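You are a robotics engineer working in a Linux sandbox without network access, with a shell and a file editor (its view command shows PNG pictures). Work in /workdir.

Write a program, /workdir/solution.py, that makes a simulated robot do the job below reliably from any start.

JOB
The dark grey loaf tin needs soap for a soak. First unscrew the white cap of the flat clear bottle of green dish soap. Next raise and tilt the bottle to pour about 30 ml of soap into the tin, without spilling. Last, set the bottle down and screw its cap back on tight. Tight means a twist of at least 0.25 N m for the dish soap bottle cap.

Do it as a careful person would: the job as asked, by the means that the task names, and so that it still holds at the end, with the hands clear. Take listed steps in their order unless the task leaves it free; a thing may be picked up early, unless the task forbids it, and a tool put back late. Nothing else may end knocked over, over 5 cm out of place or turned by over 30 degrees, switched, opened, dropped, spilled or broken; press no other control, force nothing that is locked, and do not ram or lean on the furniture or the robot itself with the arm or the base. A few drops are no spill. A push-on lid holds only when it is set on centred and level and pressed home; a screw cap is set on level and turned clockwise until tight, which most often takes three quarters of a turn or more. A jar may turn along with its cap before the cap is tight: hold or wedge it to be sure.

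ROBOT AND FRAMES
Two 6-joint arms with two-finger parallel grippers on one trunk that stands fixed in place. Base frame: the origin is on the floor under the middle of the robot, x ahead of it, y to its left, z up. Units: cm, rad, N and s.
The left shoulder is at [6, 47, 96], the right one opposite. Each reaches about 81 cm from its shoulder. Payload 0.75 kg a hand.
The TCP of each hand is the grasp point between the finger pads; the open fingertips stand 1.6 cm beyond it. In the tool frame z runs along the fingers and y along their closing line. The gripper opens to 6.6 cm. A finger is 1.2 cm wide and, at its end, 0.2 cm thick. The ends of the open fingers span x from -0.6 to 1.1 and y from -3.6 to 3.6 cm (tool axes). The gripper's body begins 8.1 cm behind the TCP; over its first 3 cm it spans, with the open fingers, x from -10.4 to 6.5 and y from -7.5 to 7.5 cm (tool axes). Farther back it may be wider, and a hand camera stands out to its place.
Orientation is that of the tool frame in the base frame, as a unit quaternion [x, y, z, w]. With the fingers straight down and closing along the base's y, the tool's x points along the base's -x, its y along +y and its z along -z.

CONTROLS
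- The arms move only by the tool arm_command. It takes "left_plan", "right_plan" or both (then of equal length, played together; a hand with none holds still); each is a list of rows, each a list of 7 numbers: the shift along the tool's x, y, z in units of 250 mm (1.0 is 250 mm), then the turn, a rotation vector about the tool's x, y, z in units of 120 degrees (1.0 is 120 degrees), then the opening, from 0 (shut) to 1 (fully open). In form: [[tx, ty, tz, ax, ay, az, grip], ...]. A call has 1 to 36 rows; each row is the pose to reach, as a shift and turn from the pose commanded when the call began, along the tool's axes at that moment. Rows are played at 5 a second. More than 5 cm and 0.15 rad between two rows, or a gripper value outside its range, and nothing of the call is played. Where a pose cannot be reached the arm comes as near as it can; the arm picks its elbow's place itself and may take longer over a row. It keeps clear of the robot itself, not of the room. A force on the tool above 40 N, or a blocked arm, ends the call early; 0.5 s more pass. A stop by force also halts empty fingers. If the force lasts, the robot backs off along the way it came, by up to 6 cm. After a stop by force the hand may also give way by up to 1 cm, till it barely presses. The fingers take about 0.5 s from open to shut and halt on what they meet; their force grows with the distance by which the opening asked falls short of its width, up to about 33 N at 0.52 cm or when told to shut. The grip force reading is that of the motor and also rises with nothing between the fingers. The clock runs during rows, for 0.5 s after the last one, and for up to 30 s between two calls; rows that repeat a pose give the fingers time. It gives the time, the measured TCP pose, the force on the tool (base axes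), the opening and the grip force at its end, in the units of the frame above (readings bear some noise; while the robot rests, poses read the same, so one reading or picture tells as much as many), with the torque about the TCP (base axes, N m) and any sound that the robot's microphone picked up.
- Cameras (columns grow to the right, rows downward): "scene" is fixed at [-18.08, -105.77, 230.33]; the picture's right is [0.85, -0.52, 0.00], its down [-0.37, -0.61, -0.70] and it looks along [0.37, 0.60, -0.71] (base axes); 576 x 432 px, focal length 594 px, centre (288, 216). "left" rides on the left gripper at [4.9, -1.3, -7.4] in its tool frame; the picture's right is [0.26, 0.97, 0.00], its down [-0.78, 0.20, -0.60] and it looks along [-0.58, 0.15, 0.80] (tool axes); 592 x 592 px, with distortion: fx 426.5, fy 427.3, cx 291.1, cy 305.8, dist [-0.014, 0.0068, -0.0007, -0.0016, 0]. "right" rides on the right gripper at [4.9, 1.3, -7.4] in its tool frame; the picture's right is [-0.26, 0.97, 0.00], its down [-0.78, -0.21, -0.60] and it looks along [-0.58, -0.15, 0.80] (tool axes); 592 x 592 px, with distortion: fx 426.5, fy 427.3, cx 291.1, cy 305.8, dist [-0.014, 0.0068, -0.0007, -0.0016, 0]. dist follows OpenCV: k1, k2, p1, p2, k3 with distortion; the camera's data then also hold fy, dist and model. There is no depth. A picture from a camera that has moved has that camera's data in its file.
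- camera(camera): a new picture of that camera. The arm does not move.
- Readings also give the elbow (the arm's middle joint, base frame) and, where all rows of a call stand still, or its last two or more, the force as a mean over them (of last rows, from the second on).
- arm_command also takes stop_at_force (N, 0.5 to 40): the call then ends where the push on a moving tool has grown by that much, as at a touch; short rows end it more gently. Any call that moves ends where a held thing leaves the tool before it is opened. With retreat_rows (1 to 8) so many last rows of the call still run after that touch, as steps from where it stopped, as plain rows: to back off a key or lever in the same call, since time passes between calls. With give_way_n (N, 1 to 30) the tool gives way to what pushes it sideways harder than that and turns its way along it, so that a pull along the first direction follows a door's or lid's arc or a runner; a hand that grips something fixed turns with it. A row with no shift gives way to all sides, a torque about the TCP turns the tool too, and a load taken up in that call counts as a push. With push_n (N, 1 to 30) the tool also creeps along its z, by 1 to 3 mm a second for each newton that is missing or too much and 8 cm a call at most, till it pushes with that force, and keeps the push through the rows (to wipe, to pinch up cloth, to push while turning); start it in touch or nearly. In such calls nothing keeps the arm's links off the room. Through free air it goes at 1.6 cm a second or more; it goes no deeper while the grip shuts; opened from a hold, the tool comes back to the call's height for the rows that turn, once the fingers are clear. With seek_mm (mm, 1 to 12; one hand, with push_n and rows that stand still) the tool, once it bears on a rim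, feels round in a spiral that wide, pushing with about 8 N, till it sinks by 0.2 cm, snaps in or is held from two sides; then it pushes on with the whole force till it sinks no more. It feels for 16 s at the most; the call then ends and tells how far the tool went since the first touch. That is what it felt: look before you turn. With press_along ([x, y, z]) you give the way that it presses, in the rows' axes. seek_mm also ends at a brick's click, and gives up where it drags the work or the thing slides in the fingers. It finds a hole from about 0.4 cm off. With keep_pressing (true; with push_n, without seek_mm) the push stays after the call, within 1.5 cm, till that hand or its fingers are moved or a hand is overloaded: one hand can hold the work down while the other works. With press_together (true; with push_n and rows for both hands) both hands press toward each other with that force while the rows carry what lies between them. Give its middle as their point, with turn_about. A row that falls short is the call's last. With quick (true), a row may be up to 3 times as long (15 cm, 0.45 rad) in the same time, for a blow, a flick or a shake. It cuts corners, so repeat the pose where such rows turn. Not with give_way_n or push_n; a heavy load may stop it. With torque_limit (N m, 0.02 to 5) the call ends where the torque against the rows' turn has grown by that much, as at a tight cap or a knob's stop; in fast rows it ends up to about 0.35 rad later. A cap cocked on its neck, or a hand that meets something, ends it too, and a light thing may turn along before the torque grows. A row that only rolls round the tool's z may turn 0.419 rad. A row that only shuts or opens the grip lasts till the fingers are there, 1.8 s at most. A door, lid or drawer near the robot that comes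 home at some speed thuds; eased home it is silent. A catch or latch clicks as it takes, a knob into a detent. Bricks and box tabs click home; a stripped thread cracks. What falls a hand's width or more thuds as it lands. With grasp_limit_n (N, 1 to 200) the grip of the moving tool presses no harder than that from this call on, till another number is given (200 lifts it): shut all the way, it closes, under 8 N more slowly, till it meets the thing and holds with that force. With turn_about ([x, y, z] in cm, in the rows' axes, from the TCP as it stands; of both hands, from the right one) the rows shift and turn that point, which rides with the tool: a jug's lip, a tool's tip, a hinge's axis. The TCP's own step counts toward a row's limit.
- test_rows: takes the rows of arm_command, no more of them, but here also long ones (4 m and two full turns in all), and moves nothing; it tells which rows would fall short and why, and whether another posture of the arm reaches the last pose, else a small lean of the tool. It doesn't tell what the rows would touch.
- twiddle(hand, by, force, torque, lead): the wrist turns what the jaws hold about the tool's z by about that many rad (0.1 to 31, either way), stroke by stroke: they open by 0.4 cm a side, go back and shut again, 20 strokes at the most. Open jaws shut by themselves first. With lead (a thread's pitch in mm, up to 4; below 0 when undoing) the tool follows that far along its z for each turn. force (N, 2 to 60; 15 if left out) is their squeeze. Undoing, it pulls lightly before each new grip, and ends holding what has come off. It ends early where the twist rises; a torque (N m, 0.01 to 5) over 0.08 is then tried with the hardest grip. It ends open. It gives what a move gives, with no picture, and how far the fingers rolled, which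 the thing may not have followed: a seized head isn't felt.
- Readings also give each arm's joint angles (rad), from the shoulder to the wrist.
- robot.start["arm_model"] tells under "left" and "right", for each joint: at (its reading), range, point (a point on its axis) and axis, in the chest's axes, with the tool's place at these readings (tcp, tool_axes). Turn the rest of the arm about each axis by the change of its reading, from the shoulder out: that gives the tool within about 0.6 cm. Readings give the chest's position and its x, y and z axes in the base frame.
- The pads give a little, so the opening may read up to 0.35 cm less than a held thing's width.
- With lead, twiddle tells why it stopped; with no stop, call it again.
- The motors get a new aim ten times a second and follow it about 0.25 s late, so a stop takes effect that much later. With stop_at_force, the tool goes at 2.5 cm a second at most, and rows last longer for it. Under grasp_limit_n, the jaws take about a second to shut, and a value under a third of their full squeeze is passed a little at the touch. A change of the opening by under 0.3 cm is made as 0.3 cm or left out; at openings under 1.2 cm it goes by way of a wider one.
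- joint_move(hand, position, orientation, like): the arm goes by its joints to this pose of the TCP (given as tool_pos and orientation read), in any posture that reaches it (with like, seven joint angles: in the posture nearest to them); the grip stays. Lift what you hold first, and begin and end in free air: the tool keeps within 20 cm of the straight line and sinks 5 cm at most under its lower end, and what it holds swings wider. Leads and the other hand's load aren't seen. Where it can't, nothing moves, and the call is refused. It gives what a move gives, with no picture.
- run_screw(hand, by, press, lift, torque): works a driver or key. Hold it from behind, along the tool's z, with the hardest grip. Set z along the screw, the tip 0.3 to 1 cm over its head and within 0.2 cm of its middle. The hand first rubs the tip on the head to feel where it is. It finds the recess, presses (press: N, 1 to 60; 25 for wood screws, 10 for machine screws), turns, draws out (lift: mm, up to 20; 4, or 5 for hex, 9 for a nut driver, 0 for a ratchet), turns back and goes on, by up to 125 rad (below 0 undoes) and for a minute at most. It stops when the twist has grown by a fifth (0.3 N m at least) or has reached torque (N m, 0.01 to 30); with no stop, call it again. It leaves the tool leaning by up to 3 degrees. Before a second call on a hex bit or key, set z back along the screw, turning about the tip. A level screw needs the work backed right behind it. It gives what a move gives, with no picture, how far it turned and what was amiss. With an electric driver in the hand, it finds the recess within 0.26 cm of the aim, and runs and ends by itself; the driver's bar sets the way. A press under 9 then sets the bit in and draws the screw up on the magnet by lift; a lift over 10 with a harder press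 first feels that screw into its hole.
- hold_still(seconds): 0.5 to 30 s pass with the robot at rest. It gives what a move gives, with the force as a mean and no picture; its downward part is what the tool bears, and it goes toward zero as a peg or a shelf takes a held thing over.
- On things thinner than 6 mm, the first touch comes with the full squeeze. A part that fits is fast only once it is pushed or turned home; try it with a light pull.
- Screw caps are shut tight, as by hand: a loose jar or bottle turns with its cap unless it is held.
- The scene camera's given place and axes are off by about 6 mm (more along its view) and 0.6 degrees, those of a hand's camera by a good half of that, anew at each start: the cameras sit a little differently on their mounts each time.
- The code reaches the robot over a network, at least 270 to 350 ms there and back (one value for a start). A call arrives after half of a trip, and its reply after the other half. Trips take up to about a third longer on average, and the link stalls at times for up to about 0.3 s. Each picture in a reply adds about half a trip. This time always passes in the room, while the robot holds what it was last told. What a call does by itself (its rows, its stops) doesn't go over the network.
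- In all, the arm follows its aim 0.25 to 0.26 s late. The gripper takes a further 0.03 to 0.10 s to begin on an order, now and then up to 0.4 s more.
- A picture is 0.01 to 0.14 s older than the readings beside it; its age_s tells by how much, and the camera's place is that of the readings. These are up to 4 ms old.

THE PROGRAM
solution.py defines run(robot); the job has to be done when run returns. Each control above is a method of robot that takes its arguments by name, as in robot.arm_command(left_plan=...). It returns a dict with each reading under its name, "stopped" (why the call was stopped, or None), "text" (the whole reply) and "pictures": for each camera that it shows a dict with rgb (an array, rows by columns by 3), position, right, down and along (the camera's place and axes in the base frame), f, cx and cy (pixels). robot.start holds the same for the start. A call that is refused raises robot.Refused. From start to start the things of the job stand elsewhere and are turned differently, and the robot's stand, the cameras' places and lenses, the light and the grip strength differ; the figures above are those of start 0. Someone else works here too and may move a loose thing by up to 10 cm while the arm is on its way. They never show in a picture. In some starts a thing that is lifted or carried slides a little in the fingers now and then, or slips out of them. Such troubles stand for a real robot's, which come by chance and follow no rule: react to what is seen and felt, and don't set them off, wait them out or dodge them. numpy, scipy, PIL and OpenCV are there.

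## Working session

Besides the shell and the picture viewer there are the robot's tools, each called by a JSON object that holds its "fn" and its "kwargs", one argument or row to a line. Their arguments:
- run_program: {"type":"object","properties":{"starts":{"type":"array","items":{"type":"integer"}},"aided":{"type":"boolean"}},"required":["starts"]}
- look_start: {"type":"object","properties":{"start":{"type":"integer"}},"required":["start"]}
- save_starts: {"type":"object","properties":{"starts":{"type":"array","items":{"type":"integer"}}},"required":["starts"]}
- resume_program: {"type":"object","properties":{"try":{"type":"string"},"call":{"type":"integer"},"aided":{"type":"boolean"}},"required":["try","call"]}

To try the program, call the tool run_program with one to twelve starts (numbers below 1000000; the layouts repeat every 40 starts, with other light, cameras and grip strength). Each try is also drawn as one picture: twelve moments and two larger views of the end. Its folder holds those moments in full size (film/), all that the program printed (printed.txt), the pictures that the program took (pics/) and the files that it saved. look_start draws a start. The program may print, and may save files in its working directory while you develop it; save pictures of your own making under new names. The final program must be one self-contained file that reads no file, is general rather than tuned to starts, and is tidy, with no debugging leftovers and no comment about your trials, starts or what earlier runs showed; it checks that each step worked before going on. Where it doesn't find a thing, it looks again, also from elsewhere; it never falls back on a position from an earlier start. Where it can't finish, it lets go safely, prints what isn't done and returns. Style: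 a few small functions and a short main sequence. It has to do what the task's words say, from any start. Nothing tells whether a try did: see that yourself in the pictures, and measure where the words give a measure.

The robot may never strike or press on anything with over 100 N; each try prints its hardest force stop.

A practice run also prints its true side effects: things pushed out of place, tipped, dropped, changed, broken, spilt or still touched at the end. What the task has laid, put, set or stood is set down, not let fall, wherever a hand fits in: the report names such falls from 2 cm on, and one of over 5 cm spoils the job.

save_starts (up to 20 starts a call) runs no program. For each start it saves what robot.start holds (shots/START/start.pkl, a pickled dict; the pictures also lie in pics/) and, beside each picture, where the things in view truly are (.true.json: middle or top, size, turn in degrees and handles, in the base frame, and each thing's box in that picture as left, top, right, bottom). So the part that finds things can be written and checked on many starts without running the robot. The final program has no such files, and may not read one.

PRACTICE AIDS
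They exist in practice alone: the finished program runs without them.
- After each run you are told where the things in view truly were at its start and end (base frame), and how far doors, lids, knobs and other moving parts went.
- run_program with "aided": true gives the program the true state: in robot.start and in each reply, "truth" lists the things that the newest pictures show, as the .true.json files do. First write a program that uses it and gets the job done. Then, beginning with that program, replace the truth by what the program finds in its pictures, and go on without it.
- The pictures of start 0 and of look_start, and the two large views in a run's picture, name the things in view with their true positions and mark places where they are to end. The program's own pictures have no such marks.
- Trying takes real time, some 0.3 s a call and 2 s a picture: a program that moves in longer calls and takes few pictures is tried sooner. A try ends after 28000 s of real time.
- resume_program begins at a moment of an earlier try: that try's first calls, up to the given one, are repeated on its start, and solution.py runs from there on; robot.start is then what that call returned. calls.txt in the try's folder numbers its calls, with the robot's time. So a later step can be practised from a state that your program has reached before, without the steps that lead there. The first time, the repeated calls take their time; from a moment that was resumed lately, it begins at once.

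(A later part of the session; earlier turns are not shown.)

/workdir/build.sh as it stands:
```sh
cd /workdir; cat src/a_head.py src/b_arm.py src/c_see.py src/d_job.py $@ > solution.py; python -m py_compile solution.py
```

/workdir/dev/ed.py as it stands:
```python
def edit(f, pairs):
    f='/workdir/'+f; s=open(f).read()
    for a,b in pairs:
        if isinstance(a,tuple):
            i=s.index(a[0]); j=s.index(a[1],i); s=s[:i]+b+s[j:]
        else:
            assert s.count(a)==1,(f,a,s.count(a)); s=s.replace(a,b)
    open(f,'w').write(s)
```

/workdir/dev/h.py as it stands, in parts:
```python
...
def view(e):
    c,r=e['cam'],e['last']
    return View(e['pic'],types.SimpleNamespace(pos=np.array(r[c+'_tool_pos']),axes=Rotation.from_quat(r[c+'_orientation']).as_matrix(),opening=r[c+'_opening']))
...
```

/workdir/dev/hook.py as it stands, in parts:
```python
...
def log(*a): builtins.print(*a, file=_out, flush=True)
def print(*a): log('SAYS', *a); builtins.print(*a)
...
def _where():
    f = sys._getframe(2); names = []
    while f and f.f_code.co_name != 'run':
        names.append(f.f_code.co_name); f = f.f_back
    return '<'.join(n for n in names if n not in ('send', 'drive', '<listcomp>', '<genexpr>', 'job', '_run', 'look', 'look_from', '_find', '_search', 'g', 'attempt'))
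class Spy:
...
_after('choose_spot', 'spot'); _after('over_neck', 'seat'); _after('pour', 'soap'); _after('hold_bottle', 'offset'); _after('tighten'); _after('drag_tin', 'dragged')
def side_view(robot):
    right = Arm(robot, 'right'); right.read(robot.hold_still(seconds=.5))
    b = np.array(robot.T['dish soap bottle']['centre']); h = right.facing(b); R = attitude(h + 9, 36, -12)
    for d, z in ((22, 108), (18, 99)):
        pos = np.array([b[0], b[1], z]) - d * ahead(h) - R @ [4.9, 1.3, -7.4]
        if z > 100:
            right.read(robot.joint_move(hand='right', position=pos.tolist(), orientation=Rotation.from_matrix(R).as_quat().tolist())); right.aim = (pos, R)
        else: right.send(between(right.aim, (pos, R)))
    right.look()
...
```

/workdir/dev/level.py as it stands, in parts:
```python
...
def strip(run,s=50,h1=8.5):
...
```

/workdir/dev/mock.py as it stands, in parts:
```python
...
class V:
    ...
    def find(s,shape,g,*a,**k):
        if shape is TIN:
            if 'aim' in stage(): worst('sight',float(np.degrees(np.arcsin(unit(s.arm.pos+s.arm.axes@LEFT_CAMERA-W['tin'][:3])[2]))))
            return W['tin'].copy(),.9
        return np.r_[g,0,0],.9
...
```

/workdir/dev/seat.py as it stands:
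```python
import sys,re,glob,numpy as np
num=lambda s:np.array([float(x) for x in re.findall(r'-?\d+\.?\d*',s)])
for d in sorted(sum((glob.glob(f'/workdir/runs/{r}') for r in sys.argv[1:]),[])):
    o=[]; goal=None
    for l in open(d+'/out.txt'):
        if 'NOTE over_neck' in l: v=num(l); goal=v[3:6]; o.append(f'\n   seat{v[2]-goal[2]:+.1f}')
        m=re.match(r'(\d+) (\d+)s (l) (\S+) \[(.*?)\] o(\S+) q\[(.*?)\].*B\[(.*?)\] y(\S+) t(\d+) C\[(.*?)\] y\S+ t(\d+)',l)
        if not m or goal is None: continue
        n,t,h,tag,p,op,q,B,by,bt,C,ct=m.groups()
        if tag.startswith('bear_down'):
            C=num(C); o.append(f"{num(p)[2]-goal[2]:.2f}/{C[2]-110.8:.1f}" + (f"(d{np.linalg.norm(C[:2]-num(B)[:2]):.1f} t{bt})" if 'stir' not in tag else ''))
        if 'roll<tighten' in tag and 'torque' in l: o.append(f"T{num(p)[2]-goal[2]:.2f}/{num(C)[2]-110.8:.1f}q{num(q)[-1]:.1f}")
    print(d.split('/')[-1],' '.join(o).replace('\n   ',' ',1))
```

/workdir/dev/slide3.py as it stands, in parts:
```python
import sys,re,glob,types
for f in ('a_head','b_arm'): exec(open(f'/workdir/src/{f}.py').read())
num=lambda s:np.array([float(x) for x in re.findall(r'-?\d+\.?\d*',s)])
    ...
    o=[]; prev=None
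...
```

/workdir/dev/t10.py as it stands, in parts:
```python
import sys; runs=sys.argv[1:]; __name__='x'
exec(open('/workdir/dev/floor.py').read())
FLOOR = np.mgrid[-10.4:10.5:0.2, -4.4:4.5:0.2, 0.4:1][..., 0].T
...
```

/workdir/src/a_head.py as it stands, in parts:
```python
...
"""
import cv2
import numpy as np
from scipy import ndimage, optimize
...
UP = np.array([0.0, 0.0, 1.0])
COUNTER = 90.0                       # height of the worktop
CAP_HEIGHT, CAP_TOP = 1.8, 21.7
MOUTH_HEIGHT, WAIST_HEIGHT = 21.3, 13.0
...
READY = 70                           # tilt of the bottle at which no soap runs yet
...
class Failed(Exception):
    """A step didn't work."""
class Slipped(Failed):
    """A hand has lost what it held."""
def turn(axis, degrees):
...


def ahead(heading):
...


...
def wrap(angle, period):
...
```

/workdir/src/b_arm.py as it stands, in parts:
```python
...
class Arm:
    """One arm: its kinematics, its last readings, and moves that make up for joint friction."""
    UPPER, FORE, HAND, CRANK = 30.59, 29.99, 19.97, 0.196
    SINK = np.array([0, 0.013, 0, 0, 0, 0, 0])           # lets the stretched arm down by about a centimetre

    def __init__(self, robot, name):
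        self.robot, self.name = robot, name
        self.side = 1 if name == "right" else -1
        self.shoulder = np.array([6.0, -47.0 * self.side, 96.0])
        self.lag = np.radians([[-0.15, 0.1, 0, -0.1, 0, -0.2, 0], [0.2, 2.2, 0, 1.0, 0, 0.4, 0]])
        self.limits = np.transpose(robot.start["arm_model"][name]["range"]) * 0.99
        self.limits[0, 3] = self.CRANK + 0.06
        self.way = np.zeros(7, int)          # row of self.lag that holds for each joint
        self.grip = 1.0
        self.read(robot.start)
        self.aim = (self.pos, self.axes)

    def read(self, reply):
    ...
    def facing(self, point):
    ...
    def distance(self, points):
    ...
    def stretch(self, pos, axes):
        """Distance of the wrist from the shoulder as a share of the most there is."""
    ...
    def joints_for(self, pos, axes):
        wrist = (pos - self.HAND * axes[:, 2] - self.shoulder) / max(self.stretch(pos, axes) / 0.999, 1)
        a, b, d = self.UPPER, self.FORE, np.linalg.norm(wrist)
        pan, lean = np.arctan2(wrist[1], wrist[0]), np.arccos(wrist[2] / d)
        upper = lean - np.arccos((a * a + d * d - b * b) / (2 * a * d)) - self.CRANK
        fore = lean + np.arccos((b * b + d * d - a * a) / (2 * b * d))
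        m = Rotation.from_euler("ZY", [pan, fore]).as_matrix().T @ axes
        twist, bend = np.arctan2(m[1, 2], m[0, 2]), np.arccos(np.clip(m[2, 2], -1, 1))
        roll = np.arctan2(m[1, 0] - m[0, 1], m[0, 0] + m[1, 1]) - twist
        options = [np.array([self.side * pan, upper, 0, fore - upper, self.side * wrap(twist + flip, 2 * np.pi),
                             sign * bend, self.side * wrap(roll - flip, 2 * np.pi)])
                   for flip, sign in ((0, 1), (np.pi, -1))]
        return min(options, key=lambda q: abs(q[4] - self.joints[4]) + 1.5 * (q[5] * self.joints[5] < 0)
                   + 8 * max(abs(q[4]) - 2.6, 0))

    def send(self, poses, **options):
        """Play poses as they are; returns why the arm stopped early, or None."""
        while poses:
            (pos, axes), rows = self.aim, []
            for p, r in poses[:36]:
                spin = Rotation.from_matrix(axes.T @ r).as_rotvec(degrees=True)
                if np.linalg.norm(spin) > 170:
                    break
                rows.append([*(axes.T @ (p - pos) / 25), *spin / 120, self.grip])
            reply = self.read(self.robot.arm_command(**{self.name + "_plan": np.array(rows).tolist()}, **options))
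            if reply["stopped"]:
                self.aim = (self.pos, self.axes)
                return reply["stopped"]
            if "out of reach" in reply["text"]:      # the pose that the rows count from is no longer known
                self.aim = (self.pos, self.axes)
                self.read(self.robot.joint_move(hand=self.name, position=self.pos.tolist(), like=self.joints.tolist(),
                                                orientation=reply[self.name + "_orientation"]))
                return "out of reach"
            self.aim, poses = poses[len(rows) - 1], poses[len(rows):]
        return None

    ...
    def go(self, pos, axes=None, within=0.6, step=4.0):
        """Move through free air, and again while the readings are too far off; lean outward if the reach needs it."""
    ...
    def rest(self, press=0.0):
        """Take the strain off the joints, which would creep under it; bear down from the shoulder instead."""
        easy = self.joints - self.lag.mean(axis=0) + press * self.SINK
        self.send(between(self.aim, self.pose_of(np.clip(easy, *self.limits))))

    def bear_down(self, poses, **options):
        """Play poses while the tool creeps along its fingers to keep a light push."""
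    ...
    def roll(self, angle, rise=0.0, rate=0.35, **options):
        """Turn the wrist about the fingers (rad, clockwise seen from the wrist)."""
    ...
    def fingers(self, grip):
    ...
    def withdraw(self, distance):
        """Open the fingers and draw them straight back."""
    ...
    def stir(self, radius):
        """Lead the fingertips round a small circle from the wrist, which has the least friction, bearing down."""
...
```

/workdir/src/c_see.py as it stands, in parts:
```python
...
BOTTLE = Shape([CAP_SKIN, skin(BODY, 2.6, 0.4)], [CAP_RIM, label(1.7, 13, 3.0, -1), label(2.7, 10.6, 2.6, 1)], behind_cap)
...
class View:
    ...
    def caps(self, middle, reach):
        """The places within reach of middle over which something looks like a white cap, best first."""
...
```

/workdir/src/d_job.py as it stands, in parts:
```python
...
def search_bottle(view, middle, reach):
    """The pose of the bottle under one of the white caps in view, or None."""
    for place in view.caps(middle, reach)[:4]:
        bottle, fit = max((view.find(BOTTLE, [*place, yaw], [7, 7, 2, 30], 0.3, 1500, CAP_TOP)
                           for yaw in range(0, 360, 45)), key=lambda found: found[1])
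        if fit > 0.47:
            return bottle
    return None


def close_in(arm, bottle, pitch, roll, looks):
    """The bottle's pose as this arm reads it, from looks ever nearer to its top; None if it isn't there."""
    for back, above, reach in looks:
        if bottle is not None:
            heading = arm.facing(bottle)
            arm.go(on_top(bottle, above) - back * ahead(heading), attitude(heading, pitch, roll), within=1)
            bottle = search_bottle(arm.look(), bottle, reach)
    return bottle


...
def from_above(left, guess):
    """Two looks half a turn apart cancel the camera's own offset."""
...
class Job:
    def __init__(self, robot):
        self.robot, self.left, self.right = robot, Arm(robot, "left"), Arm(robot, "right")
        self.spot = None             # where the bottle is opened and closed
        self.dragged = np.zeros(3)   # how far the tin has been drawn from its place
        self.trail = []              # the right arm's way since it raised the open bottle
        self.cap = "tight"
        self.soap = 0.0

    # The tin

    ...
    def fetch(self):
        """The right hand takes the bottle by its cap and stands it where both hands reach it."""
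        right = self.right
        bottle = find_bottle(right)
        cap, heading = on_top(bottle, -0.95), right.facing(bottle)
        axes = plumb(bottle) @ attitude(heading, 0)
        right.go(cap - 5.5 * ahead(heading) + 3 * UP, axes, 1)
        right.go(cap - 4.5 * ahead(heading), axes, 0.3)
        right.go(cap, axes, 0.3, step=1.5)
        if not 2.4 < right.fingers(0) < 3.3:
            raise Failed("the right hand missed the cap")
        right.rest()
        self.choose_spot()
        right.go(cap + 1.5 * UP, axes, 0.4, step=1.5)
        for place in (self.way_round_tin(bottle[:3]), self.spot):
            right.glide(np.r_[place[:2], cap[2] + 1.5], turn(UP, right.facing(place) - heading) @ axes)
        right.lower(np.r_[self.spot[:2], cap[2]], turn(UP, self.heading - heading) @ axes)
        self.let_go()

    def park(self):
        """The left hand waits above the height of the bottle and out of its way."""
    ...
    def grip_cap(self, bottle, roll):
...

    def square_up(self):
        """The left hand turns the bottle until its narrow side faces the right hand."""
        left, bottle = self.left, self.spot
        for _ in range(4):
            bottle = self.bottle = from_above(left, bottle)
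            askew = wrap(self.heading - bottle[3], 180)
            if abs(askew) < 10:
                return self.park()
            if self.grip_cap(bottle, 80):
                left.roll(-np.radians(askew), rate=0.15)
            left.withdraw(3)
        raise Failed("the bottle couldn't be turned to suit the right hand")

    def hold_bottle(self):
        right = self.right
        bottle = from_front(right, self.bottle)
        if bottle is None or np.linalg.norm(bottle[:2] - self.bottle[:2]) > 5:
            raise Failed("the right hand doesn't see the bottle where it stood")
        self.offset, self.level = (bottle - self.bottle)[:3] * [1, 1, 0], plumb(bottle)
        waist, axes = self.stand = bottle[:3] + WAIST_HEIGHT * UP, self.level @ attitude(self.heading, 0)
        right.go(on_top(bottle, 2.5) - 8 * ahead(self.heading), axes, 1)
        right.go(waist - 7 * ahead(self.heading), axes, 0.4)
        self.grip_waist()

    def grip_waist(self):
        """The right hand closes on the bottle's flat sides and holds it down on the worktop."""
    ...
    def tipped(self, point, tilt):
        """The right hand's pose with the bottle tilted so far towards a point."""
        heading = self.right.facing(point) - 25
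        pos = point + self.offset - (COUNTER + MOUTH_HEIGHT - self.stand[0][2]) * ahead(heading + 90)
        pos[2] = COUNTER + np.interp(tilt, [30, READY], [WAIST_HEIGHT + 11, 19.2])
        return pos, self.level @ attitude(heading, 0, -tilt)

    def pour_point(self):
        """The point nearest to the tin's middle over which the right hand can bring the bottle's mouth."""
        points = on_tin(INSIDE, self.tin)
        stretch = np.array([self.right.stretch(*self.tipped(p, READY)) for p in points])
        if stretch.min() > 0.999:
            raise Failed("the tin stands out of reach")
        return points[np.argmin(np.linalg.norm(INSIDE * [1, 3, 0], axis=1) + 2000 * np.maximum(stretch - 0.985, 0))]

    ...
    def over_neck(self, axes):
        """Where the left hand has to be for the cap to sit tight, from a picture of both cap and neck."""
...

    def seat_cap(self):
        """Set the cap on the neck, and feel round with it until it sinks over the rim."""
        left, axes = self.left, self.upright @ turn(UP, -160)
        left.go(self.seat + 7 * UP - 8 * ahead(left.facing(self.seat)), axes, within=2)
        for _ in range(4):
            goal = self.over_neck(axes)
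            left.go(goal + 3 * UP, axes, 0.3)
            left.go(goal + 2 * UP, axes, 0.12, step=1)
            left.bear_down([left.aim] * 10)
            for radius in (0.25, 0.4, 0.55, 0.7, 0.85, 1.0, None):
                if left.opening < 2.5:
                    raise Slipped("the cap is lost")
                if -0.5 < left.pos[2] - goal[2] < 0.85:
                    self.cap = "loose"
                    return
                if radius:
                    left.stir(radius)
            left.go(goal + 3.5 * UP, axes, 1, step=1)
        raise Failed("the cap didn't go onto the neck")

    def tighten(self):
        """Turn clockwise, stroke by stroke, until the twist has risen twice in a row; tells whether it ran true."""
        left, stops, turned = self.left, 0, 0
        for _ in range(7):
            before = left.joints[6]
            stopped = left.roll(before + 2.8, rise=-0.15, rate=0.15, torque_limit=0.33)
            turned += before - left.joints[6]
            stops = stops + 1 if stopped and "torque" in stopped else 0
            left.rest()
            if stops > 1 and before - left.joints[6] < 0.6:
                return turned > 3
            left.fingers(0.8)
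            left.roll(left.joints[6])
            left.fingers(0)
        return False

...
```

```bash
cd /workdir && python dev/slide3.py 020 024 | cut -c1-260; diff <(grep -n "on_top(bottle" src_v3/d_job.py) <(grep -n "on_top(bottle" src/d_job.py)
```

```text
020_start0 308s fingers<grip 1.5; 339s go<park<unsc 1.3; 472s go<seat_cap< 1.5; 582s fingers<tigh 1.9; 970s fingers<grip 1.4; 1001s go<park<unsc 1.2; 1132s go<seat_cap< 1.6
020_start2 243s fingers<grip 1.7
024_start3 244s fingers<grip 0.1; 255s fingers<unsc 0.4; 274s go<park<unsc 0.8
020_start9 238s fingers<grip 1.2
024_start10 260s fingers<grip 0.3
020_start13 294s fingers<grip 1.4
020_start16 
024_start16 251s fingers<grip 0.9; 314s fingers<grip 1.1; 379s fingers<grip 1.2
020_start17 310s fingers<grip 1.5
024_start17 277s fingers<grip 0.7; 422s go<park<set_ 1.1
020_start18 260s fingers<grip 1.3
024_start24 252s fingers<grip 0.8
020_start25 245s fingers<grip 1.1
020_start30 293s fingers<grip 1.4
020_start31 250s fingers<grip 1.4; 406s go<park<set_ 2.2
024_start31 243s fingers<grip 0.8
020_start37 283s fingers<grip 0.6
024_start37 291s fingers<grip 0.1; 322s go<park<unsc 0.5
024_start38 246s fingers<grip 1.1; 391s go<park<set_ 1.6; 544s fingers<tigh 2.4
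020_start39 245s fingers<grip 1.1; 255s fingers<unsc 1.3; 275s go<park<unsc 1.6; 362s go<park<set_ 1.9
2,6c2,6
< 90:def on_top(bottle, above=0.0):
< 188:        cap, heading = on_top(bottle, -0.7), right.facing(bottle)
< 220:        left.go(on_top(bottle, 2.5), axes, 0.4)
< 221:        left.go(on_top(bottle, 0.15), axes, 0.15, step=1.5)
< 246:        right.go(on_top(bottle, 2.5) - 8 * ahead(heading), axes, 1)
---
> 89:def on_top(bottle, above=0.0):
> 191:        cap, heading = on_top(bottle, -0.95), right.facing(bottle)
> 223:        left.go(on_top(bottle, 2.5), axes, 0.4)
> 224:        left.go(on_top(bottle, -0.5), axes, 0.15, step=1.5)
> 248:        right.go(on_top(bottle, 2.5) - 8 * ahead(self.heading), axes, 1)
```

```bash
cd /workdir && cat > dev/fits.py <<'E'
import sys,re,glob,collections,numpy as np
D=collections.defaultdict(list)
for d in sorted(sum((glob.glob(f'/workdir/runs/{r}_start*') for r in sys.argv[1:]),[])):
    tag='';prev='';k=0
    for l in open(d+'/out.txt'):
        if ' PIC' in l:
            t='<'.join(l.split()[3].split('<')[:2]) if len(l.split())>3 else ''; k=k+1 if t==prev else 0; prev=t; tag=f'{t}#{k%2}' if 'close_in' in t else t
        elif l.strip().startswith('FIT'):
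            w=l.split(); D[(w[1],tag,'MISS' in l)].append(float(w[2]))
for k,v in sorted(D.items()): print(k,len(v),np.round(np.percentile(v,[0,5,25,50,100]),2))
E
python dev/fits.py 019 020 024
```

```text
('?', 'watch<check_mouth', False) 38 [0.35 0.39 0.41 0.48 0.61]
('BOTTLE', 'close_in<find_bottle#0', False) 15 [0.61 0.64 0.65 0.68 0.79]
('BOTTLE', 'close_in<find_bottle#0', True) 7 [0.39 0.41 0.51 0.61 0.74]
('BOTTLE', 'close_in<find_bottle#1', False) 15 [0.62 0.62 0.66 0.69 0.76]
('BOTTLE', 'close_in<find_bottle#1', True) 7 [0.28 0.29 0.32 0.34 0.39]
('BOTTLE', 'close_in<from_above#0', False) 66 [0.48 0.51 0.56 0.61 0.71]
('BOTTLE', 'close_in<from_above#0', True) 1 [-0. -0. -0. -0. -0.]
('BOTTLE', 'close_in<from_above#1', False) 66 [0.39 0.49 0.53 0.59 0.64]
('BOTTLE', 'close_in<from_front#0', False) 45 [0.6  0.65 0.68 0.72 0.79]
('BOTTLE', 'close_in<from_front#1', False) 45 [0.62 0.63 0.68 0.71 0.76]
('BOTTLE', 'close_in<over_cap#0', False) 19 [0.36 0.36 0.54 0.59 0.69]
('BOTTLE', 'close_in<over_cap#0', True) 13 [0.06 0.14 0.25 0.33 0.54]
('BOTTLE', 'close_in<over_cap#1', False) 20 [0.44 0.54 0.57 0.59 0.65]
('BOTTLE', 'close_in<over_cap#1', True) 6 [0.2  0.2  0.22 0.26 0.38]
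('BOTTLE', 'from_above<square_up', False) 43 [0.46 0.5  0.53 0.55 0.63]
('BOTTLE', 'from_above<unscrew', False) 22 [0.46 0.46 0.48 0.5  0.54]
('BOTTLE', 'over_cap<square_up', False) 13 [0.51 0.52 0.55 0.56 0.63]
('BOTTLE', 'over_cap<square_up', True) 2 [0.22 0.22 0.24 0.26 0.29]
('BOTTLE', 'over_cap<unscrew', False) 4 [0.5  0.5  0.51 0.52 0.53]
('BOTTLE', 'overview<find_bottle', False) 35 [0.56 0.59 0.61 0.65 0.8 ]
('BOTTLE', 'overview<find_bottle', True) 16 [0.27 0.27 0.32 0.34 0.78]
('CAP', 'over_neck<seat_cap', False) 23 [0.63 0.65 0.72 0.73 0.84]
('OPEN', 'over_neck<seat_cap', False) 23 [0.38 0.41 0.42 0.46 0.54]
('TIN', 'overview<find_tin', False) 87 [0.58 0.64 0.79 0.81 0.87]
('TIN', 'overview<find_tin', True) 3 [0.17 0.2  0.3  0.43 0.45]
('TIN', 'watch<aim_mouth', False) 38 [0.65 0.66 0.7  0.76 0.82]
('TIN', 'watch_tin<aim_mouth', False) 15 [0.61 0.61 0.68 0.75 0.86]
('TIN', 'watch_tin<aim_mouth', True) 4 [0.11 0.11 0.13 0.14 0.18]
```

```bash
cd /workdir && cp -r src src_v4 && cat > /tmp/e.py <<'E'
import sys; sys.path.insert(0,'/workdir/dev')
from ed import edit
edit('src/a_head.py',[("import cv2\n","from contextlib import suppress\n\nimport cv2\n")])
edit('src/b_arm.py',[
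("""    SINK = np.array([0, 0.013, 0, 0, 0, 0, 0])           # lets the stretched arm down by about a centimetre
""","""    LONGEST = 0.9935                                     # stretch at which the elbow is still safely bent
    SINK = np.array([0, 0.013, 0, 0, 0, 0, 0])           # lets the stretched arm down by about a centimetre
    LAG = np.radians([[-0.15, 0.1, 0, -0.1, 0, -0.2, 0],   # joint angles less those asked for, when they rise
                      [0.2, 2.2, 0, 1.0, 0, 0.4, 0]])      # and when they fall
"""),
("""        self.lag = np.radians([[-0.15, 0.1, 0, -0.1, 0, -0.2, 0], [0.2, 2.2, 0, 1.0, 0, 0.4, 0]])
""","""        self.lag = self.LAG.copy()
"""),
("self.CRANK + 0.06","self.CRANK + 0.18"),
("/ 0.999, 1)","/ self.LONGEST, 1)"),
(("""                self.read(self.robot.joint_move(""","""                return "out of reach\""""),
"""                with suppress(self.robot.Refused):
                    self.read(self.robot.joint_move(hand=self.name, position=self.pos.tolist(),
                                                    orientation=reply[self.name + "_orientation"],
                                                    like=self.joints_for(*self.aim).tolist()))
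"""),
("""        easy = self.joints - self.lag.mean(axis=0) + press * self.SINK
""","""        lag = self.LAG + np.clip(self.lag - self.LAG, -0.01, 0.01)
        easy = self.joints - lag.mean(axis=0) + press * self.SINK
"""),
])
edit('src/d_job.py',[
(("""    for place in view.caps(middle, reach)[:4]:""","""def close_in"""),
'''    found = [(None, 0.4)]
    for place in view.caps(middle, reach)[:4]:
        if max(fit for _, fit in found) < 0.5:
            found += [view.find(BOTTLE, [*place, yaw], [7, 7, 2, 30], 0.3, 1500, CAP_TOP) for yaw in range(0, 360, 45)]
    return max(found, key=lambda pose_and_fit: pose_and_fit[1])[0]


'''),
(("    def square_up(self):","    def hold_bottle"),
'''    def square_up(self):
        """The left hand turns the bottle's narrow side to the right hand, and draws it nearer if it stands far off."""
        left, bottle = self.left, self.spot
        for _ in range(4):
            bottle = self.bottle = from_above(left, bottle)
            askew = wrap(self.heading - bottle[3], 180)
            far = left.distance(bottle[:3]) > max(left.distance(self.spot) + 1, 43.5)
            if abs(askew) < 10 and not far:
                return self.park()
            if self.grip_cap(bottle, 80):
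                if far:
                    pos, axes, shift = left.pos, left.axes, (self.spot - bottle[:3]) * [1, 1, 0]
                    for place in (pos + 1.2 * UP, pos + shift + 1.2 * UP, pos + shift):
                        left.go(place, axes, step=1.5)
                    left.rest()
                left.roll(-np.radians(askew), rate=0.15)
            left.withdraw(3)
        raise Failed("the bottle couldn't be placed to suit both hands")

'''),
("""        right.go(waist - 7 * ahead(self.heading), axes, 0.4)
        self.grip_waist()
""","""        right.go(waist - 7 * ahead(self.heading), axes, 0.4)
        right.go(waist, axes, 0.3, step=1.5)
        self.grip_waist()
"""),
("""        right = self.right
        right.fingers(1)
        right.go(*self.stand, 0.3, step=1.5)
        if not 3.5 < right.fingers(0) < 4.6:
            raise Failed("the right hand didn't get hold of the bottle")
        right.rest(1.5)
""","""        if not 3.4 < self.right.fingers(0) < 4.6:
            raise Failed("the right hand didn't get hold of the bottle")
        self.right.rest(1.5)
"""),
("""                self.trail = []
                self.grip_waist()
""","""                self.trail = []
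                right.fingers(1)
                right.go(waist, axes, 0.3, step=1.5)
                self.grip_waist()
"""),
("""            right.rest()
            self.grip_waist()
""","""            right.rest()
            right.fingers(1)         # lets the bottle settle upright
            self.grip_waist()
"""),
("""        pos[2] = COUNTER + np.interp(tilt, [30, READY], [WAIST_HEIGHT + 11, 19.2])
""","""        pos -= 4 * (1 - tilt / READY) * ahead(heading)
        pos[2] = COUNTER + np.interp(tilt, [30, READY], [WAIST_HEIGHT + 11, 19.2])
"""),
("stretch.min() > 0.999","stretch.min() > Arm.LONGEST + 0.003"),
(("    def seat_cap(self):","    def tighten"),
'''    def touch_down(self, goal, axes):
        """Let the cap down from above goal until it bears on the neck; gives the height of the hand."""
        left = self.left
        left.go(goal + 3.5 * UP, axes, 0.3, step=2)
        left.go(goal + 2.4 * UP, axes, 0.12, step=1)
        left.bear_down([left.aim] * 12)
        return left.pos[2]

    def seat_cap(self):
        """Feel for the height of the neck's rim, set the cap on its middle and stir until it sinks over the rim."""
        left, axes = self.left, self.upright @ turn(UP, -160)
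        left.go(self.seat + 7 * UP - 8 * ahead(left.facing(self.seat)), axes, within=2)
        for side in (1, -1, 1, -1):
            goal = self.over_neck(axes)
            rim = self.touch_down(goal + side * axes[:, 1], axes)
            left.go(left.pos + 1.5 * UP, axes, step=1)
            self.touch_down(goal, axes)
            for radius in (0.3, 0.45, 0.55, 0.7, 0.85, 1.0, None):
                if left.opening < 2.5:
                    raise Slipped("the cap is lost")
                if 0.8 < rim - left.pos[2] < 1.8:
                    self.cap = "loose"
                    return
                if radius:
                    left.stir(radius)
            left.go(left.pos + 3 * UP, axes, 1, step=1)
        raise Failed("the cap didn't go onto the neck")

'''),
])
s=open('/workdir/dev/hook.py').read()
s=s.replace("def side_view","""_rest0 = Arm.rest
def _rest(self, *a, **k):
    log('   LAG', self.name[0], f'{self.stretch(self.pos, self.axes):.2f}', *np.round(np.degrees(self.lag[:, [0, 1, 3, 5]]).T.ravel(), 1)); return _rest0(self, *a, **k)
Arm.rest = _rest
def side_view""").replace("'g', 'attempt'","'g', 'attempt', '_rest'")
open('/workdir/dev/hook.py','w').write(s)
E
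python /tmp/e.py && sh build.sh dev/hook.py && sed -n 80,140p dev/mock.py && python dev/mock.py 1 2 | tail -45 | cut -c1-200
```

```text
import builtins
rng=np.random.default_rng(int(sys.argv[1])); jit=float(sys.argv[2]); ALL={}
for n in (map(int,sys.argv[3:]) if sys.argv[3:] else range(40)):
    T={t['name']:t for t in json.load(open(f'/workdir/shots/{n}/pics/000_scene.true.json'))['things']}
    st=pickle.load(open(f'/workdir/shots/{n}/start.pkl','rb'))
    P=lambda t:np.r_[t['centre'][:2],90,t['yaw'],0,0]
    W.update(tin=P(T['loaf tin']),b=P(T['dish soap bottle']),w={},n=0,note=[],err=rng.uniform(-2,2,2)*(jit>0))
    W['edge']=T['dish brush']['centre'][0]-7 if 'dish brush' in T else 30
    W['tin'][:2]+=rng.uniform(-jit,jit,2)
    run(types.SimpleNamespace(start=st,Refused=KeyError,hold_still=lambda **k:0))
    for k,(v,s) in W['w'].items(): ALL.setdefault(k,[]).append((round(v,2),n,s))
    J=W['job']
    if len(W['note'])>1 or 'About 30' not in W['note'][-1]: builtins.print(n,W['edge'],W['tin'][:2],J.spot,[x[:70] for x in W['note']])
for k,l in ALL.items(): builtins.print(k,sorted(l,reverse='tilt' in k)[:3])
11 25.0 [55.7 18.7] [32.  19.5 90. ] ['drag2', 'About 30 ml of 30 ml are in the tin; the cap is tight.']
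17 35.0 [65.  21.2] [39.5 21.  90. ] ['drag7', 'drag6', 'About 30 ml of 30 ml are in the tin; the cap is tight.']
30 25.0 [51.4 23.7] [31.  16.5 90. ] ['drag3', 'About 30 ml of 30 ml are in the tin; the cap is tight.']
37 25.0 [52.5 21. ] [31. 21. 90.] ['drag2', 'About 30 ml of 30 ml are in the tin; the cap is tight.']
lim [(0.03, 10, 'overview<find_bottle<fetch<fetch<open_bottle'), (0.03, 13, 'overview<find_bottle<fetch<fetch<open_bottle'), (0.03, 38, 'overview<find_tin<pull_tin')]
LR [(2.35, 17, 'grip_cap<unscrew<open_bottle'), (2.67, 14, 'from_above<unscrew<open_bottle'), (2.67, 19, 'grip_cap<unscrew<open_bottle')]
handtin [(2.55, 39, 'roll<pour'), (2.6, 18, 'roll<pour'), (2.63, 4, 'roll<pour')]
handB [(2.56, 17, 'drag_tin<drag<return_tin'), (14.67, 18, 'overview<find_bottle<fetch<fetch<open_bottle'), (15.09, 39, 'overview<find_bottle<fetch<fetch<open_bottle')]
Lbottle [(11.57, 7, 'watch_tin<aim_mouth<pour'), (11.81, 12, 'watch_tin<aim_mouth<pour'), (11.82, 3, 'watch_tin<aim_mouth<pour')]
tilt [(31.21, 37, 'aim_mouth<pour'), (26.49, 15, 'set_down<close_bottle'), (23.82, 32, 'set_down<close_bottle')]
tiltmax [(70.0, 39, 'aim_mouth<pour'), (70.0, 38, 'aim_mouth<pour'), (70.0, 37, 'aim_mouth<pour')]
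Btin [(3.15, 38, 'carry<raise_bottle<pour'), (3.4, 18, 'set_down<close_bottle'), (3.68, 0, 'carry<raise_bottle<pour')]
sight [(54.43, 16, 'find<aim_mouth<pour'), (56.3, 29, 'find<aim_mouth<pour'), (56.3, 39, 'find<aim_mouth<pour')]
```

{"fn": "run_program", "kwargs": {
  "starts": [3,16,38,1,5,8,14,20,27,33],
  "aided": true
}}

```text
start 3: the program ran to its end; ended at 450 s after 202 calls; force stops 0; side effects: none; picture: runs/025_start3/film.png
truly, at the start (base frame, cm): dish soap bottle middle [67.7, -16.9, 100.7], turned 115.0 degrees; loaf tin middle [58.3, 18.2, 93.5], turned -7.0 degrees; dish brush middle [37.0, 75.0, 92.0], turned -90.0 degrees; porridge bowl middle [65.5, 38.5, 93.4], turned -90.0 degrees
truly, at the end (base frame, cm): dish soap bottle middle [37.4, 19.1, 100.7], turned -114.0 degrees; loaf tin middle [58.3, 18.2, 93.5], turned -7.0 degrees; dish soap bottle cap middle [36.0, 34.6, 90.9], turned -136.0 degrees; top drawer middle [52.5, 13.4, 77.4], slid to 0.0 (shut 0.0, open 42.0); dish brush middle [37.0, 75.0, 92.0], turned -90.0 degrees
truly, parts that move: tap spout turns from 0 (shut) to -70 (open) degrees: 0 at the start, 0 to 0 on the way, 0 at the end; tap lever turns from 0 (shut) to 26 (open) degrees: 0 at the start, 0 to 0 on the way, 0 at the end; tap temperature collar turns from 0 (shut) to 88 (open) degrees: -0 at the start, -0 to -0 on the way, -0 at the end; top drawer slides from 0 (shut) to 420 (open) mm: 0 at the start, 0 to 0 on the way, 0 at the end; second drawer slides from 0 (shut) to 420 (open) mm: 0 at the start, 0 to 0 on the way, 0 at the end; spray bottle trigger turns from 0 (shut) to 20 (open) degrees: -0 at the start, -0 to -0 on the way, -0 at the end; kettle switch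 turns from 0 (shut) to 14 (open) degrees: 0 at the start, 0 to 0 on the way, 0 at the end
The job is not finished: the right hand didn't get hold of the bottle
About 29 ml of 30 ml are in the tin; the cap is off.

start 16: the program ran to its end; ended at 380 s after 143 calls; force stops 1, the hardest at 40 N; side effects: dish soap tipped; picture: runs/025_start16/film.png
truly, at the start (base frame, cm): dish soap bottle middle [69.1, -11.8, 100.7], turned -27.0 degrees; loaf tin middle [62.3, 14.7, 93.5], turned 73.0 degrees; dish brush middle [42.0, 80.0, 92.0], turned -90.0 degrees
truly, at the end (base frame, cm): dish soap bottle middle [55.7, 29.6, 92.2], turned 129.0 degrees; loaf tin middle [62.3, 14.7, 93.5], turned 73.0 degrees; top drawer middle [57.5, 18.4, 77.4], slid to 0.0 (shut 0.0, open 42.0); dish brush middle [42.0, 80.0, 92.0], turned -90.0 degrees
truly, parts that move: tap spout turns from 0 (shut) to -70 (open) degrees: 0 at the start, 0 to 0 on the way, 0 at the end; tap lever turns from 0 (shut) to 26 (open) degrees: 0 at the start, 0 to 0 on the way, 0 at the end; tap temperature collar turns from 0 (shut) to 88 (open) degrees: -0 at the start, -0 to -0 on the way, -0 at the end; top drawer slides from 0 (shut) to 420 (open) mm: 0 at the start, 0 to 0 on the way, 0 at the end
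The job is not finished: the left hand doesn't see the bottle
About 0 ml of 30 ml are in the tin; the cap is loose.

start 38: the program ran to its end; ended at 487 s after 215 calls; force stops 0; side effects: none; picture: runs/025_start38/film.png
truly, at the start (base frame, cm): dish soap bottle middle [54.2, 3.9, 100.7], turned 88.0 degrees; loaf tin middle [51.3, 24.8, 93.5], turned 71.0 degrees; dish soap bottle cap middle [54.2, 3.9, 110.8], turned 89.0 degrees
truly, at the end (base frame, cm): dish soap bottle middle [32.9, 17.6, 100.7], turned 67.0 degrees; loaf tin middle [51.3, 24.8, 93.5], turned 71.0 degrees; dish soap bottle cap middle [32.9, 17.6, 110.8], turned -77.0 degrees; top drawer middle [47.5, 23.4, 77.4], slid to 0.0 (shut 0.0, open 42.0); porridge bowl middle [60.5, 48.5, 93.4], turned -90.0 degrees
truly, parts that move: tap spout turns from 0 (shut) to -70 (open) degrees: 0 at the start, 0 to 0 on the way, 0 at the end; top drawer slides from 0 (shut) to 420 (open) mm: 0 at the start, 0 to 0 on the way, 0 at the end; spray bottle trigger turns from 0 (shut) to 20 (open) degrees: -0 at the start, -0 to -0 on the way, -0 at the end; second drawer slides from 0 (shut) to 420 (open) mm: 0 at the start, 0 to 0 on the way, 0 at the end
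About 29 ml of 30 ml are in the tin; the cap is tight.

start 1: the program ran to its end; ended at 442 s after 205 calls; force stops 0; side effects: none; picture: runs/025_start1/film.png
truly, at the start (base frame, cm): dish soap bottle middle [48.3, -7.8, 100.7], turned 42.0 degrees; loaf tin middle [53.1, 14.1, 93.5], turned -82.0 degrees; porridge bowl middle [60.5, 43.5, 93.4], turned -90.0 degrees; dish brush middle [32.0, 80.0, 92.0], turned -90.0 degrees; used fork middle [60.0, 56.0, 91.1], turned -6.0 degrees; dish soap bottle cap middle [48.3, -7.8, 110.8], turned 42.0 degrees; greasy spoon middle [60.0, 61.0, 90.9], turned 3.0 degrees; mug of coffee middle [59.0, 71.5, 94.7], turned -120.0 degrees
truly, at the end (base frame, cm): dish soap bottle middle [32.7, 19.6, 100.7], turned 68.0 degrees; loaf tin middle [53.1, 14.1, 93.5], turned -81.0 degrees; dish soap bottle cap middle [32.7, 19.6, 110.8], turned -78.0 degrees; top drawer middle [47.5, 18.4, 77.4], slid to 0.0 (shut 0.0, open 42.0); dish brush middle [32.0, 80.0, 92.0], turned -90.0 degrees; porridge bowl middle [60.5, 43.5, 93.4], turned -90.0 degrees
truly, parts that move: top drawer slides from 0 (shut) to 420 (open) mm: 0 at the start, 0 to 0 on the way, 0 at the end; second drawer slides from 0 (shut) to 420 (open) mm: 0 at the start, 0 to 0 on the way, 0 at the end; spray bottle trigger turns from 0 (shut) to 20 (open) degrees: -0 at the start, -0 to -0 on the way, -0 at the end
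About 30 ml of 30 ml are in the tin; the cap is tight.

start 5: the program ran to its end; ended at 463 s after 210 calls; force stops 0; side effects: none; picture: runs/025_start5/film.png
truly, at the start (base frame, cm): dish soap bottle middle [59.4, -22.9, 100.7], turned -58.0 degrees; loaf tin middle [52.6, 16.6, 93.5], turned -173.0 degrees; dish brush middle [32.0, 70.0, 92.0], turned -90.0 degrees; dish soap bottle cap middle [59.4, -22.9, 110.8], turned -58.0 degrees; mug of coffee middle [59.0, 61.5, 94.7], turned -120.0 degrees; porridge bowl middle [60.5, 33.5, 93.4], turned -90.0 degrees; used fork middle [60.0, 46.0, 91.1], turned -6.0 degrees; greasy spoon middle [60.0, 51.0, 90.9], turned 3.0 degrees
truly, at the end (base frame, cm): dish soap bottle middle [31.5, 18.0, 100.7], turned 69.0 degrees; loaf tin middle [52.6, 16.6, 93.5], turned -173.0 degrees; dish soap bottle cap middle [31.5, 18.0, 110.8], turned -79.0 degrees; top drawer middle [47.5, 8.4, 77.4], slid to 0.0 (shut 0.0, open 42.0); dish brush middle [32.0, 70.0, 92.0], turned -90.0 degrees
truly, parts that move: tap spout turns from 0 (shut) to -70 (open) degrees: 0 at the start, 0 to 0 on the way, 0 at the end; tap lever turns from 0 (shut) to 26 (open) degrees: 0 at the start, 0 to 0 on the way, 0 at the end; tap temperature collar turns from 0 (shut) to 88 (open) degrees: -0 at the start, -0 to -0 on the way, -0 at the end; top drawer slides from 0 (shut) to 420 (open) mm: 0 at the start, 0 to 0 on the way, 0 at the end; spray bottle trigger turns from 0 (shut) to 20 (open) degrees: -0 at the start, -0 to -0 on the way, -0 at the end; kettle switch turns from 0 (shut) to 14 (open) degrees: 0 at the start, 0 to 0 on the way, 0 at the end
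About 29 ml of 30 ml are in the tin; the cap is tight.

start 8: the program ran to its end; ended at 425 s after 196 calls; force stops 0; side effects: none; picture: runs/025_start8/film.png
truly, at the start (base frame, cm): dish soap bottle middle [46.6, -11.1, 100.7], turned 17.0 degrees; loaf tin middle [53.4, 16.1, 93.5], turned 94.0 degrees; dish brush middle [32.0, 75.0, 92.0], turned -90.0 degrees; porridge bowl middle [60.5, 38.5, 93.4], turned -90.0 degrees; dish soap bottle cap middle [46.6, -11.1, 110.8], turned 17.0 degrees; used fork middle [60.0, 51.0, 91.1], turned -6.0 degrees; mug of coffee middle [59.0, 66.5, 94.7], turned -120.0 degrees; greasy spoon middle [60.0, 56.0, 90.9], turned 3.0 degrees
truly, at the end (base frame, cm): dish soap bottle middle [30.5, 18.3, 100.7], turned 71.0 degrees; loaf tin middle [53.4, 16.1, 93.5], turned 94.0 degrees; dish soap bottle cap middle [31.1, 56.1, 90.9], turned 57.0 degrees; porridge bowl middle [60.5, 38.5, 93.4], turned -90.0 degrees
truly, parts that move: top drawer slides from 0 (shut) to 420 (open) mm: 0 at the start, 0 to 0 on the way, 0 at the end; spray bottle trigger turns from 0 (shut) to 20 (open) degrees: -0 at the start, -0 to -0 on the way, -0 at the end
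The job is not finished: the left hand lost what it held
About 30 ml of 30 ml are in the tin; the cap is off.

start 14: the program ran to its end; ended at 424 s after 187 calls; force stops 0; side effects: dish soap/cap is still touched; picture: runs/025_start14/film.png
truly, at the start (base frame, cm): dish soap bottle middle [53.7, -13.3, 100.7], turned -65.0 degrees; loaf tin middle [51.3, 12.3, 93.5], turned -77.0 degrees; dish brush middle [32.0, 75.0, 92.0], turned -90.0 degrees; porridge bowl middle [60.5, 38.5, 93.4], turned -90.0 degrees; used fork middle [60.0, 51.0, 91.1], turned -6.0 degrees; dish soap bottle cap middle [53.7, -13.3, 110.8], turned -65.0 degrees; mug of coffee middle [59.0, 66.5, 94.7], turned -120.0 degrees; greasy spoon middle [60.0, 56.0, 90.9], turned 3.0 degrees
truly, at the end (base frame, cm): dish soap bottle middle [34.6, 20.8, 100.7], turned -118.0 degrees; loaf tin middle [51.3, 12.3, 93.5], turned -77.0 degrees; top drawer middle [47.5, 13.4, 77.4], slid to 0.0 (shut 0.0, open 42.0); dish brush middle [32.0, 75.0, 92.0], turned -90.0 degrees; dish soap bottle cap middle [5.5, 33.2, 84.2], turned 82.0 degrees; used mug middle [71.0, 1.5, 94.7], turned -140.0 degrees; porridge bowl middle [60.5, 38.5, 93.4], turned -90.0 degrees
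truly, parts that move: tap lever turns from 0 (shut) to 26 (open) degrees: 0 at the start, 0 to 0 on the way, 0 at the end; top drawer slides from 0 (shut) to 420 (open) mm: 0 at the start, 0 to 0 on the way, 0 at the end; tap temperature collar turns from 0 (shut) to 88 (open) degrees: -0 at the start, -0 to -0 on the way, -0 at the end; tap spout turns from 0 (shut) to -70 (open) degrees: 0 at the start, 0 to 0 on the way, 0 at the end; second drawer slides from 0 (shut) to 420 (open) mm: 0 at the start, 0 to 0 on the way, 0 at the end; spray bottle trigger turns from 0 (shut) to 20 (open) degrees: -0 at the start, -0 to -0 on the way, -0 at the end
The job is not finished: the left hand lost what it held
About 28 ml of 30 ml are in the tin; the cap is off.

start 20: the program ran to its end; ended at 512 s after 221 calls; force stops 0; side effects: none; picture: runs/025_start20/film.png
truly, at the start (base frame, cm): dish soap bottle middle [59.6, -16.5, 100.7], turned 158.0 degrees; loaf tin middle [55.0, 22.2, 93.5], turned -177.0 degrees; dish brush middle [32.0, 75.0, 92.0], turned -90.0 degrees; porridge bowl middle [60.5, 38.5, 93.4], turned -90.0 degrees; used fork middle [60.0, 51.0, 91.1], turned -6.0 degrees; mug of coffee middle [59.0, 66.5, 94.7], turned -120.0 degrees; greasy spoon middle [60.0, 56.0, 90.9], turned 3.0 degrees; dish soap bottle cap middle [59.6, -16.5, 110.8], turned 158.0 degrees
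truly, at the end (base frame, cm): dish soap bottle middle [31.8, 18.8, 100.7], turned -114.0 degrees; loaf tin middle [55.0, 22.2, 93.5], turned -177.0 degrees; dish soap bottle cap middle [31.8, 18.8, 110.8], turned 60.0 degrees; porridge bowl middle [60.5, 38.5, 93.4], turned -90.0 degrees
truly, parts that move: tap spout turns from 0 (shut) to -70 (open) degrees: 0 at the start, 0 to 0 on the way, 0 at the end; tap lever turns from 0 (shut) to 26 (open) degrees: 0 at the start, 0 to 0 on the way, 0 at the end; tap temperature collar turns from 0 (shut) to 88 (open) degrees: -0 at the start, -0 to -0 on the way, -0 at the end; top drawer slides from 0 (shut) to 420 (open) mm: 0 at the start, 0 to 0 on the way, 0 at the end; second drawer slides from 0 (shut) to 420 (open) mm: 0 at the start, 0 to 0 on the way, 0 at the end
About 29 ml of 30 ml are in the tin; the cap is tight.

start 27: the program ran to its end; ended at 502 s after 221 calls; force stops 0; side effects: none; picture: runs/025_start27/film.png
truly, at the start (base frame, cm): dish soap bottle middle [53.3, -6.1, 100.7], turned -120.0 degrees; loaf tin middle [52.0, 20.0, 93.5], turned -68.0 degrees; porridge bowl middle [60.5, 43.5, 93.4], turned -90.0 degrees; dish brush middle [32.0, 80.0, 92.0], turned -90.0 degrees; used fork middle [60.0, 56.0, 91.1], turned -6.0 degrees; greasy spoon middle [60.0, 61.0, 90.9], turned 3.0 degrees; mug of coffee middle [59.0, 71.5, 94.7], turned -120.0 degrees
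truly, at the end (base frame, cm): dish soap bottle middle [31.3, 19.4, 100.7], turned -110.0 degrees; loaf tin middle [52.0, 20.0, 93.5], turned -68.0 degrees; dish soap bottle cap middle [31.3, 19.4, 110.8], turned 102.0 degrees; top drawer middle [47.5, 18.4, 77.4], slid to 0.0 (shut 0.0, open 42.0); dish brush middle [32.0, 80.0, 92.0], turned -90.0 degrees; porridge bowl middle [60.5, 43.5, 93.4], turned -90.0 degrees
truly, parts that move: top drawer slides from 0 (shut) to 420 (open) mm: 0 at the start, 0 to 0 on the way, 0 at the end; tap lever turns from 0 (shut) to 26 (open) degrees: 0 at the start, 0 to 0 on the way, 0 at the end
About 30 ml of 30 ml are in the tin; the cap is tight.

start 33: the program ran to its end; ended at 495 s after 221 calls; force stops 0; side effects: none; picture: runs/025_start33/film.png
truly, at the start (base frame, cm): dish soap bottle middle [55.7, -6.0, 100.7], turned -117.0 degrees; loaf tin middle [55.3, 19.1, 93.5], turned 87.0 degrees; porridge bowl middle [60.5, 43.5, 93.4], turned -90.0 degrees; dish brush middle [32.0, 80.0, 92.0], turned -90.0 degrees; used fork middle [60.0, 56.0, 91.1], turned -6.0 degrees; greasy spoon middle [60.0, 61.0, 90.9], turned 3.0 degrees; mug of coffee middle [59.0, 71.5, 94.7], turned -120.0 degrees
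truly, at the end (base frame, cm): dish soap bottle middle [33.9, 19.9, 100.7], turned -112.0 degrees; loaf tin middle [55.3, 19.1, 93.5], turned 87.0 degrees; dish soap bottle cap middle [33.9, 19.9, 110.8], turned 108.0 degrees; porridge bowl middle [60.5, 43.5, 93.4], turned -90.0 degrees
truly, parts that move: tap lever turns from 0 (shut) to 26 (open) degrees: 0 at the start, 0 to 0 on the way, 0 at the end; top drawer slides from 0 (shut) to 420 (open) mm: 0 at the start, 0 to 0 on the way, 0 at the end; spray bottle trigger turns from 0 (shut) to 20 (open) degrees: -0 at the start, -0 to -0 on the way, -0 at the end
About 30 ml of 30 ml are in the tin; the cap is tight.
```

```bash
cd /workdir && python dev/sum.py 025 | cut -c1-330; python dev/slide3.py 025; python dev/seat.py "025_*"; cat > dev/tail.sh <<'E'
# tail.sh RUN FROM TO
awk -v a=$2 -v b=$3 '/^[0-9]+ /{n=$1} n>=a && n<=b && !/LAG/' runs/$1/out.txt | sed -E 's/ (left|right) joints allow[^|]*\|?//; s/  */ /g; s/\[ /[/g; s/, /,/g; s/ Mz[-0-9.]*//; s/\. /,/g; s/\.\]/]/; s/<(open_bottle|close_bottle)//; s/the commanded pose is now the measured one//' | if [ -z "$4" ]; then sed 's/ q\[[^]]*\]//'; else cat; fi | cut -c1-${5:-200}
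E
```

```text
1 442s T.63 B.50 C.80 O.46 stir1 str2 Mz.53,.56 B[32.7,19.6,100.7] y68 t0 C[110.8] y-78 t0 | dry8 2,6,10,16,18,21,23,26,30 at[0.5 0.5] off[0.6 0.3] shown0.9
3 450s T.84 B.50 stir0 str1 Mz B[37.4,19.1,100.7] y-114 t0 C[90.9] y-136 t0 | dry8 4,8,11,15,17,19,21,25,26,27,28,29 at[-7.0 -1.7] off[0.6 1.4] shown1.0; "The job is not finished: the right hand didn't get hold of the bottle"
5 463s T.82 B.51 C.74 O.49 stir1 str2 Mz.54,.56 B[31.5,18.0,100.7] y69 t0 C[110.8] y-79 t0 | dry7 2,8,8,14,17,20,23,26,29 at[0.6 1.5] off[1.1 -1.2] shown1.0
8 425s T.64 B.50 stir0 str1 Mz B[30.5,18.3,100.7] y71 t0 C[90.9] y57 t0 | dry9 4,9,11,14,18,21,25,27,27,30 at[-1.8 -1.4] off[2.2 0.5] shown0.9; STOP 173 383s l go<park<set_down<close_bottle  12 (left hand): the held thing left the tool; the commanded pose is now the; "The job is not finished: the left hand lost what it held"
14 424s T.67 B.48 stir0 str1 Mz B[34.6,20.8,100.7] y-118 t0 C[84.2] y82 t0 | dry9 2,12,16,18,25,25,28 at[-2.6 -1.9] off[3.0 1.1] shown1.0; STOP 180 407s l go<seat_cap<close_bottle  32 (left hand): the held thing left the tool; the commanded pose is now the; "The job is not finished: the left hand lost what it held"
16 379s T.79 B.23 stir0 str1 Mz B[55.7,29.6,92.2] y129 t90 C[92.8] y-166 t104 | STOP 126 330s l fingers<unscrew<open_bottle  1 (left hand): the force on the tool passed its limit at 40 N (the readings; 4 NONE@PIC19; "The job is not finished: the left hand doesn't see the bottle"
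20 512s T.78 B.44 C.72 O.47 stir1 str2 Mz.58,.56 B[31.8,18.8,100.7] y-114 t0 C[110.8] y60 t0 | 4@PIC13; 4@PIC14; dry7 1,7,10,13,16,18,22,24,26,28 at[-7.3 0.2] off[2.2 1.4] shown1.0; STOP 211 494s l fingers<withdraw<let_go<close_bottle approached as far as the arm can: row 1 (row 1: the arm can't take that pose
27 501s T.61 B.52 C.74 O.46 stir2 str2 Mz.5,.55 B[31.3,19.4,100.7] y-110 t0 C[110.8] y102 t0 | dry8 4,7,12,18,18,20,24,27,27,30 at[1.1 0.3] off[0.6 -0.9] shown1.0
33 494s T.71 B.46 C.80 O.49 stir3 str2 Mz.14,.55 B[33.9,19.9,100.7] y-112 t0 C[110.8] y108 t0 | 4@PIC13; dry8 2,7,7,17,20,24,26,28,30 at[0.4 -1.6] off[1.7 0.7] shown0.8
38 487s T.61 B.49 C.80 O.45 stir1 str2 Mz.56,.56 B[32.9,17.6,100.7] y67 t0 C[110.8] y-77 t0 | 4@PIC13; dry9 4,8,15,19,20,22,25,26,28,29 at[-5.3 0.9] off[0.5 0.8] shown0.8
025_start1 205s fingers<grip 0.3; 421s fingers<tigh 0.8
025_start3 243s fingers<grip -0.0; 254s fingers<unsc 0.2
025_start5 242s fingers<grip 0.2; 251s fingers<unsc 0.5; 443s fingers<tigh 0.8
025_start8 239s fingers<grip 1.3; 270s go<park<unsc 1.9
025_start14 246s fingers<grip 1.1; 371s go<park<set_ 1.5
025_start16 249s fingers<grip 1.3; 259s fingers<unsc 1.6; 317s fingers<grip 0.7
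025_start20 270s fingers<grip 0.9; 489s fingers<tigh 1.3
025_start27 250s fingers<grip 0.8; 261s fingers<unsc 1.0
025_start33 256s fingers<grip 0.9
025_start38 252s fingers<grip 1.0
025_start1  seat-0.1 1.67/1.7(d0.9 t0) 1.12/1.2(d0.0 t1) 0.27/0.3 T-0.03/0.0q-1.9 T0.29/0.1q-0.1
025_start14 
025_start16 
025_start20  seat+0.2 1.79/1.5(d0.9 t1) 1.78/1.5(d0.3 t1) 0.72/0.4 T0.60/0.3q-2.5 T0.98/0.4q-0.1
025_start27  seat-0.0 1.70/1.5(d0.9 t0) 1.67/1.4(d0.3 t0) 1.68/1.4 0.57/0.3 T0.23/0.0q-1.9 T0.38/0.0q-0.0
025_start3 
025_start33  seat-0.1 1.61/1.4(d1.2 t1) 1.66/1.5(d0.4 t1) 1.63/1.5 1.36/1.2 0.49/0.3 T0.21/0.1q-2.0 T0.05/0.1q-0.1
025_start38  seat-0.1 1.75/1.7(d1.3 t2) 1.57/1.5(d0.4 t2) 0.44/0.3 T0.16/0.0q-1.9 T0.62/0.3q-0.1
025_start5  seat-0.2 1.87/1.8(d1.0 t0) 1.13/1.1(d0.1 t0) 0.43/0.3 T0.17/0.1q-2.0 T0.47/0.1q-0.1
025_start8 
```

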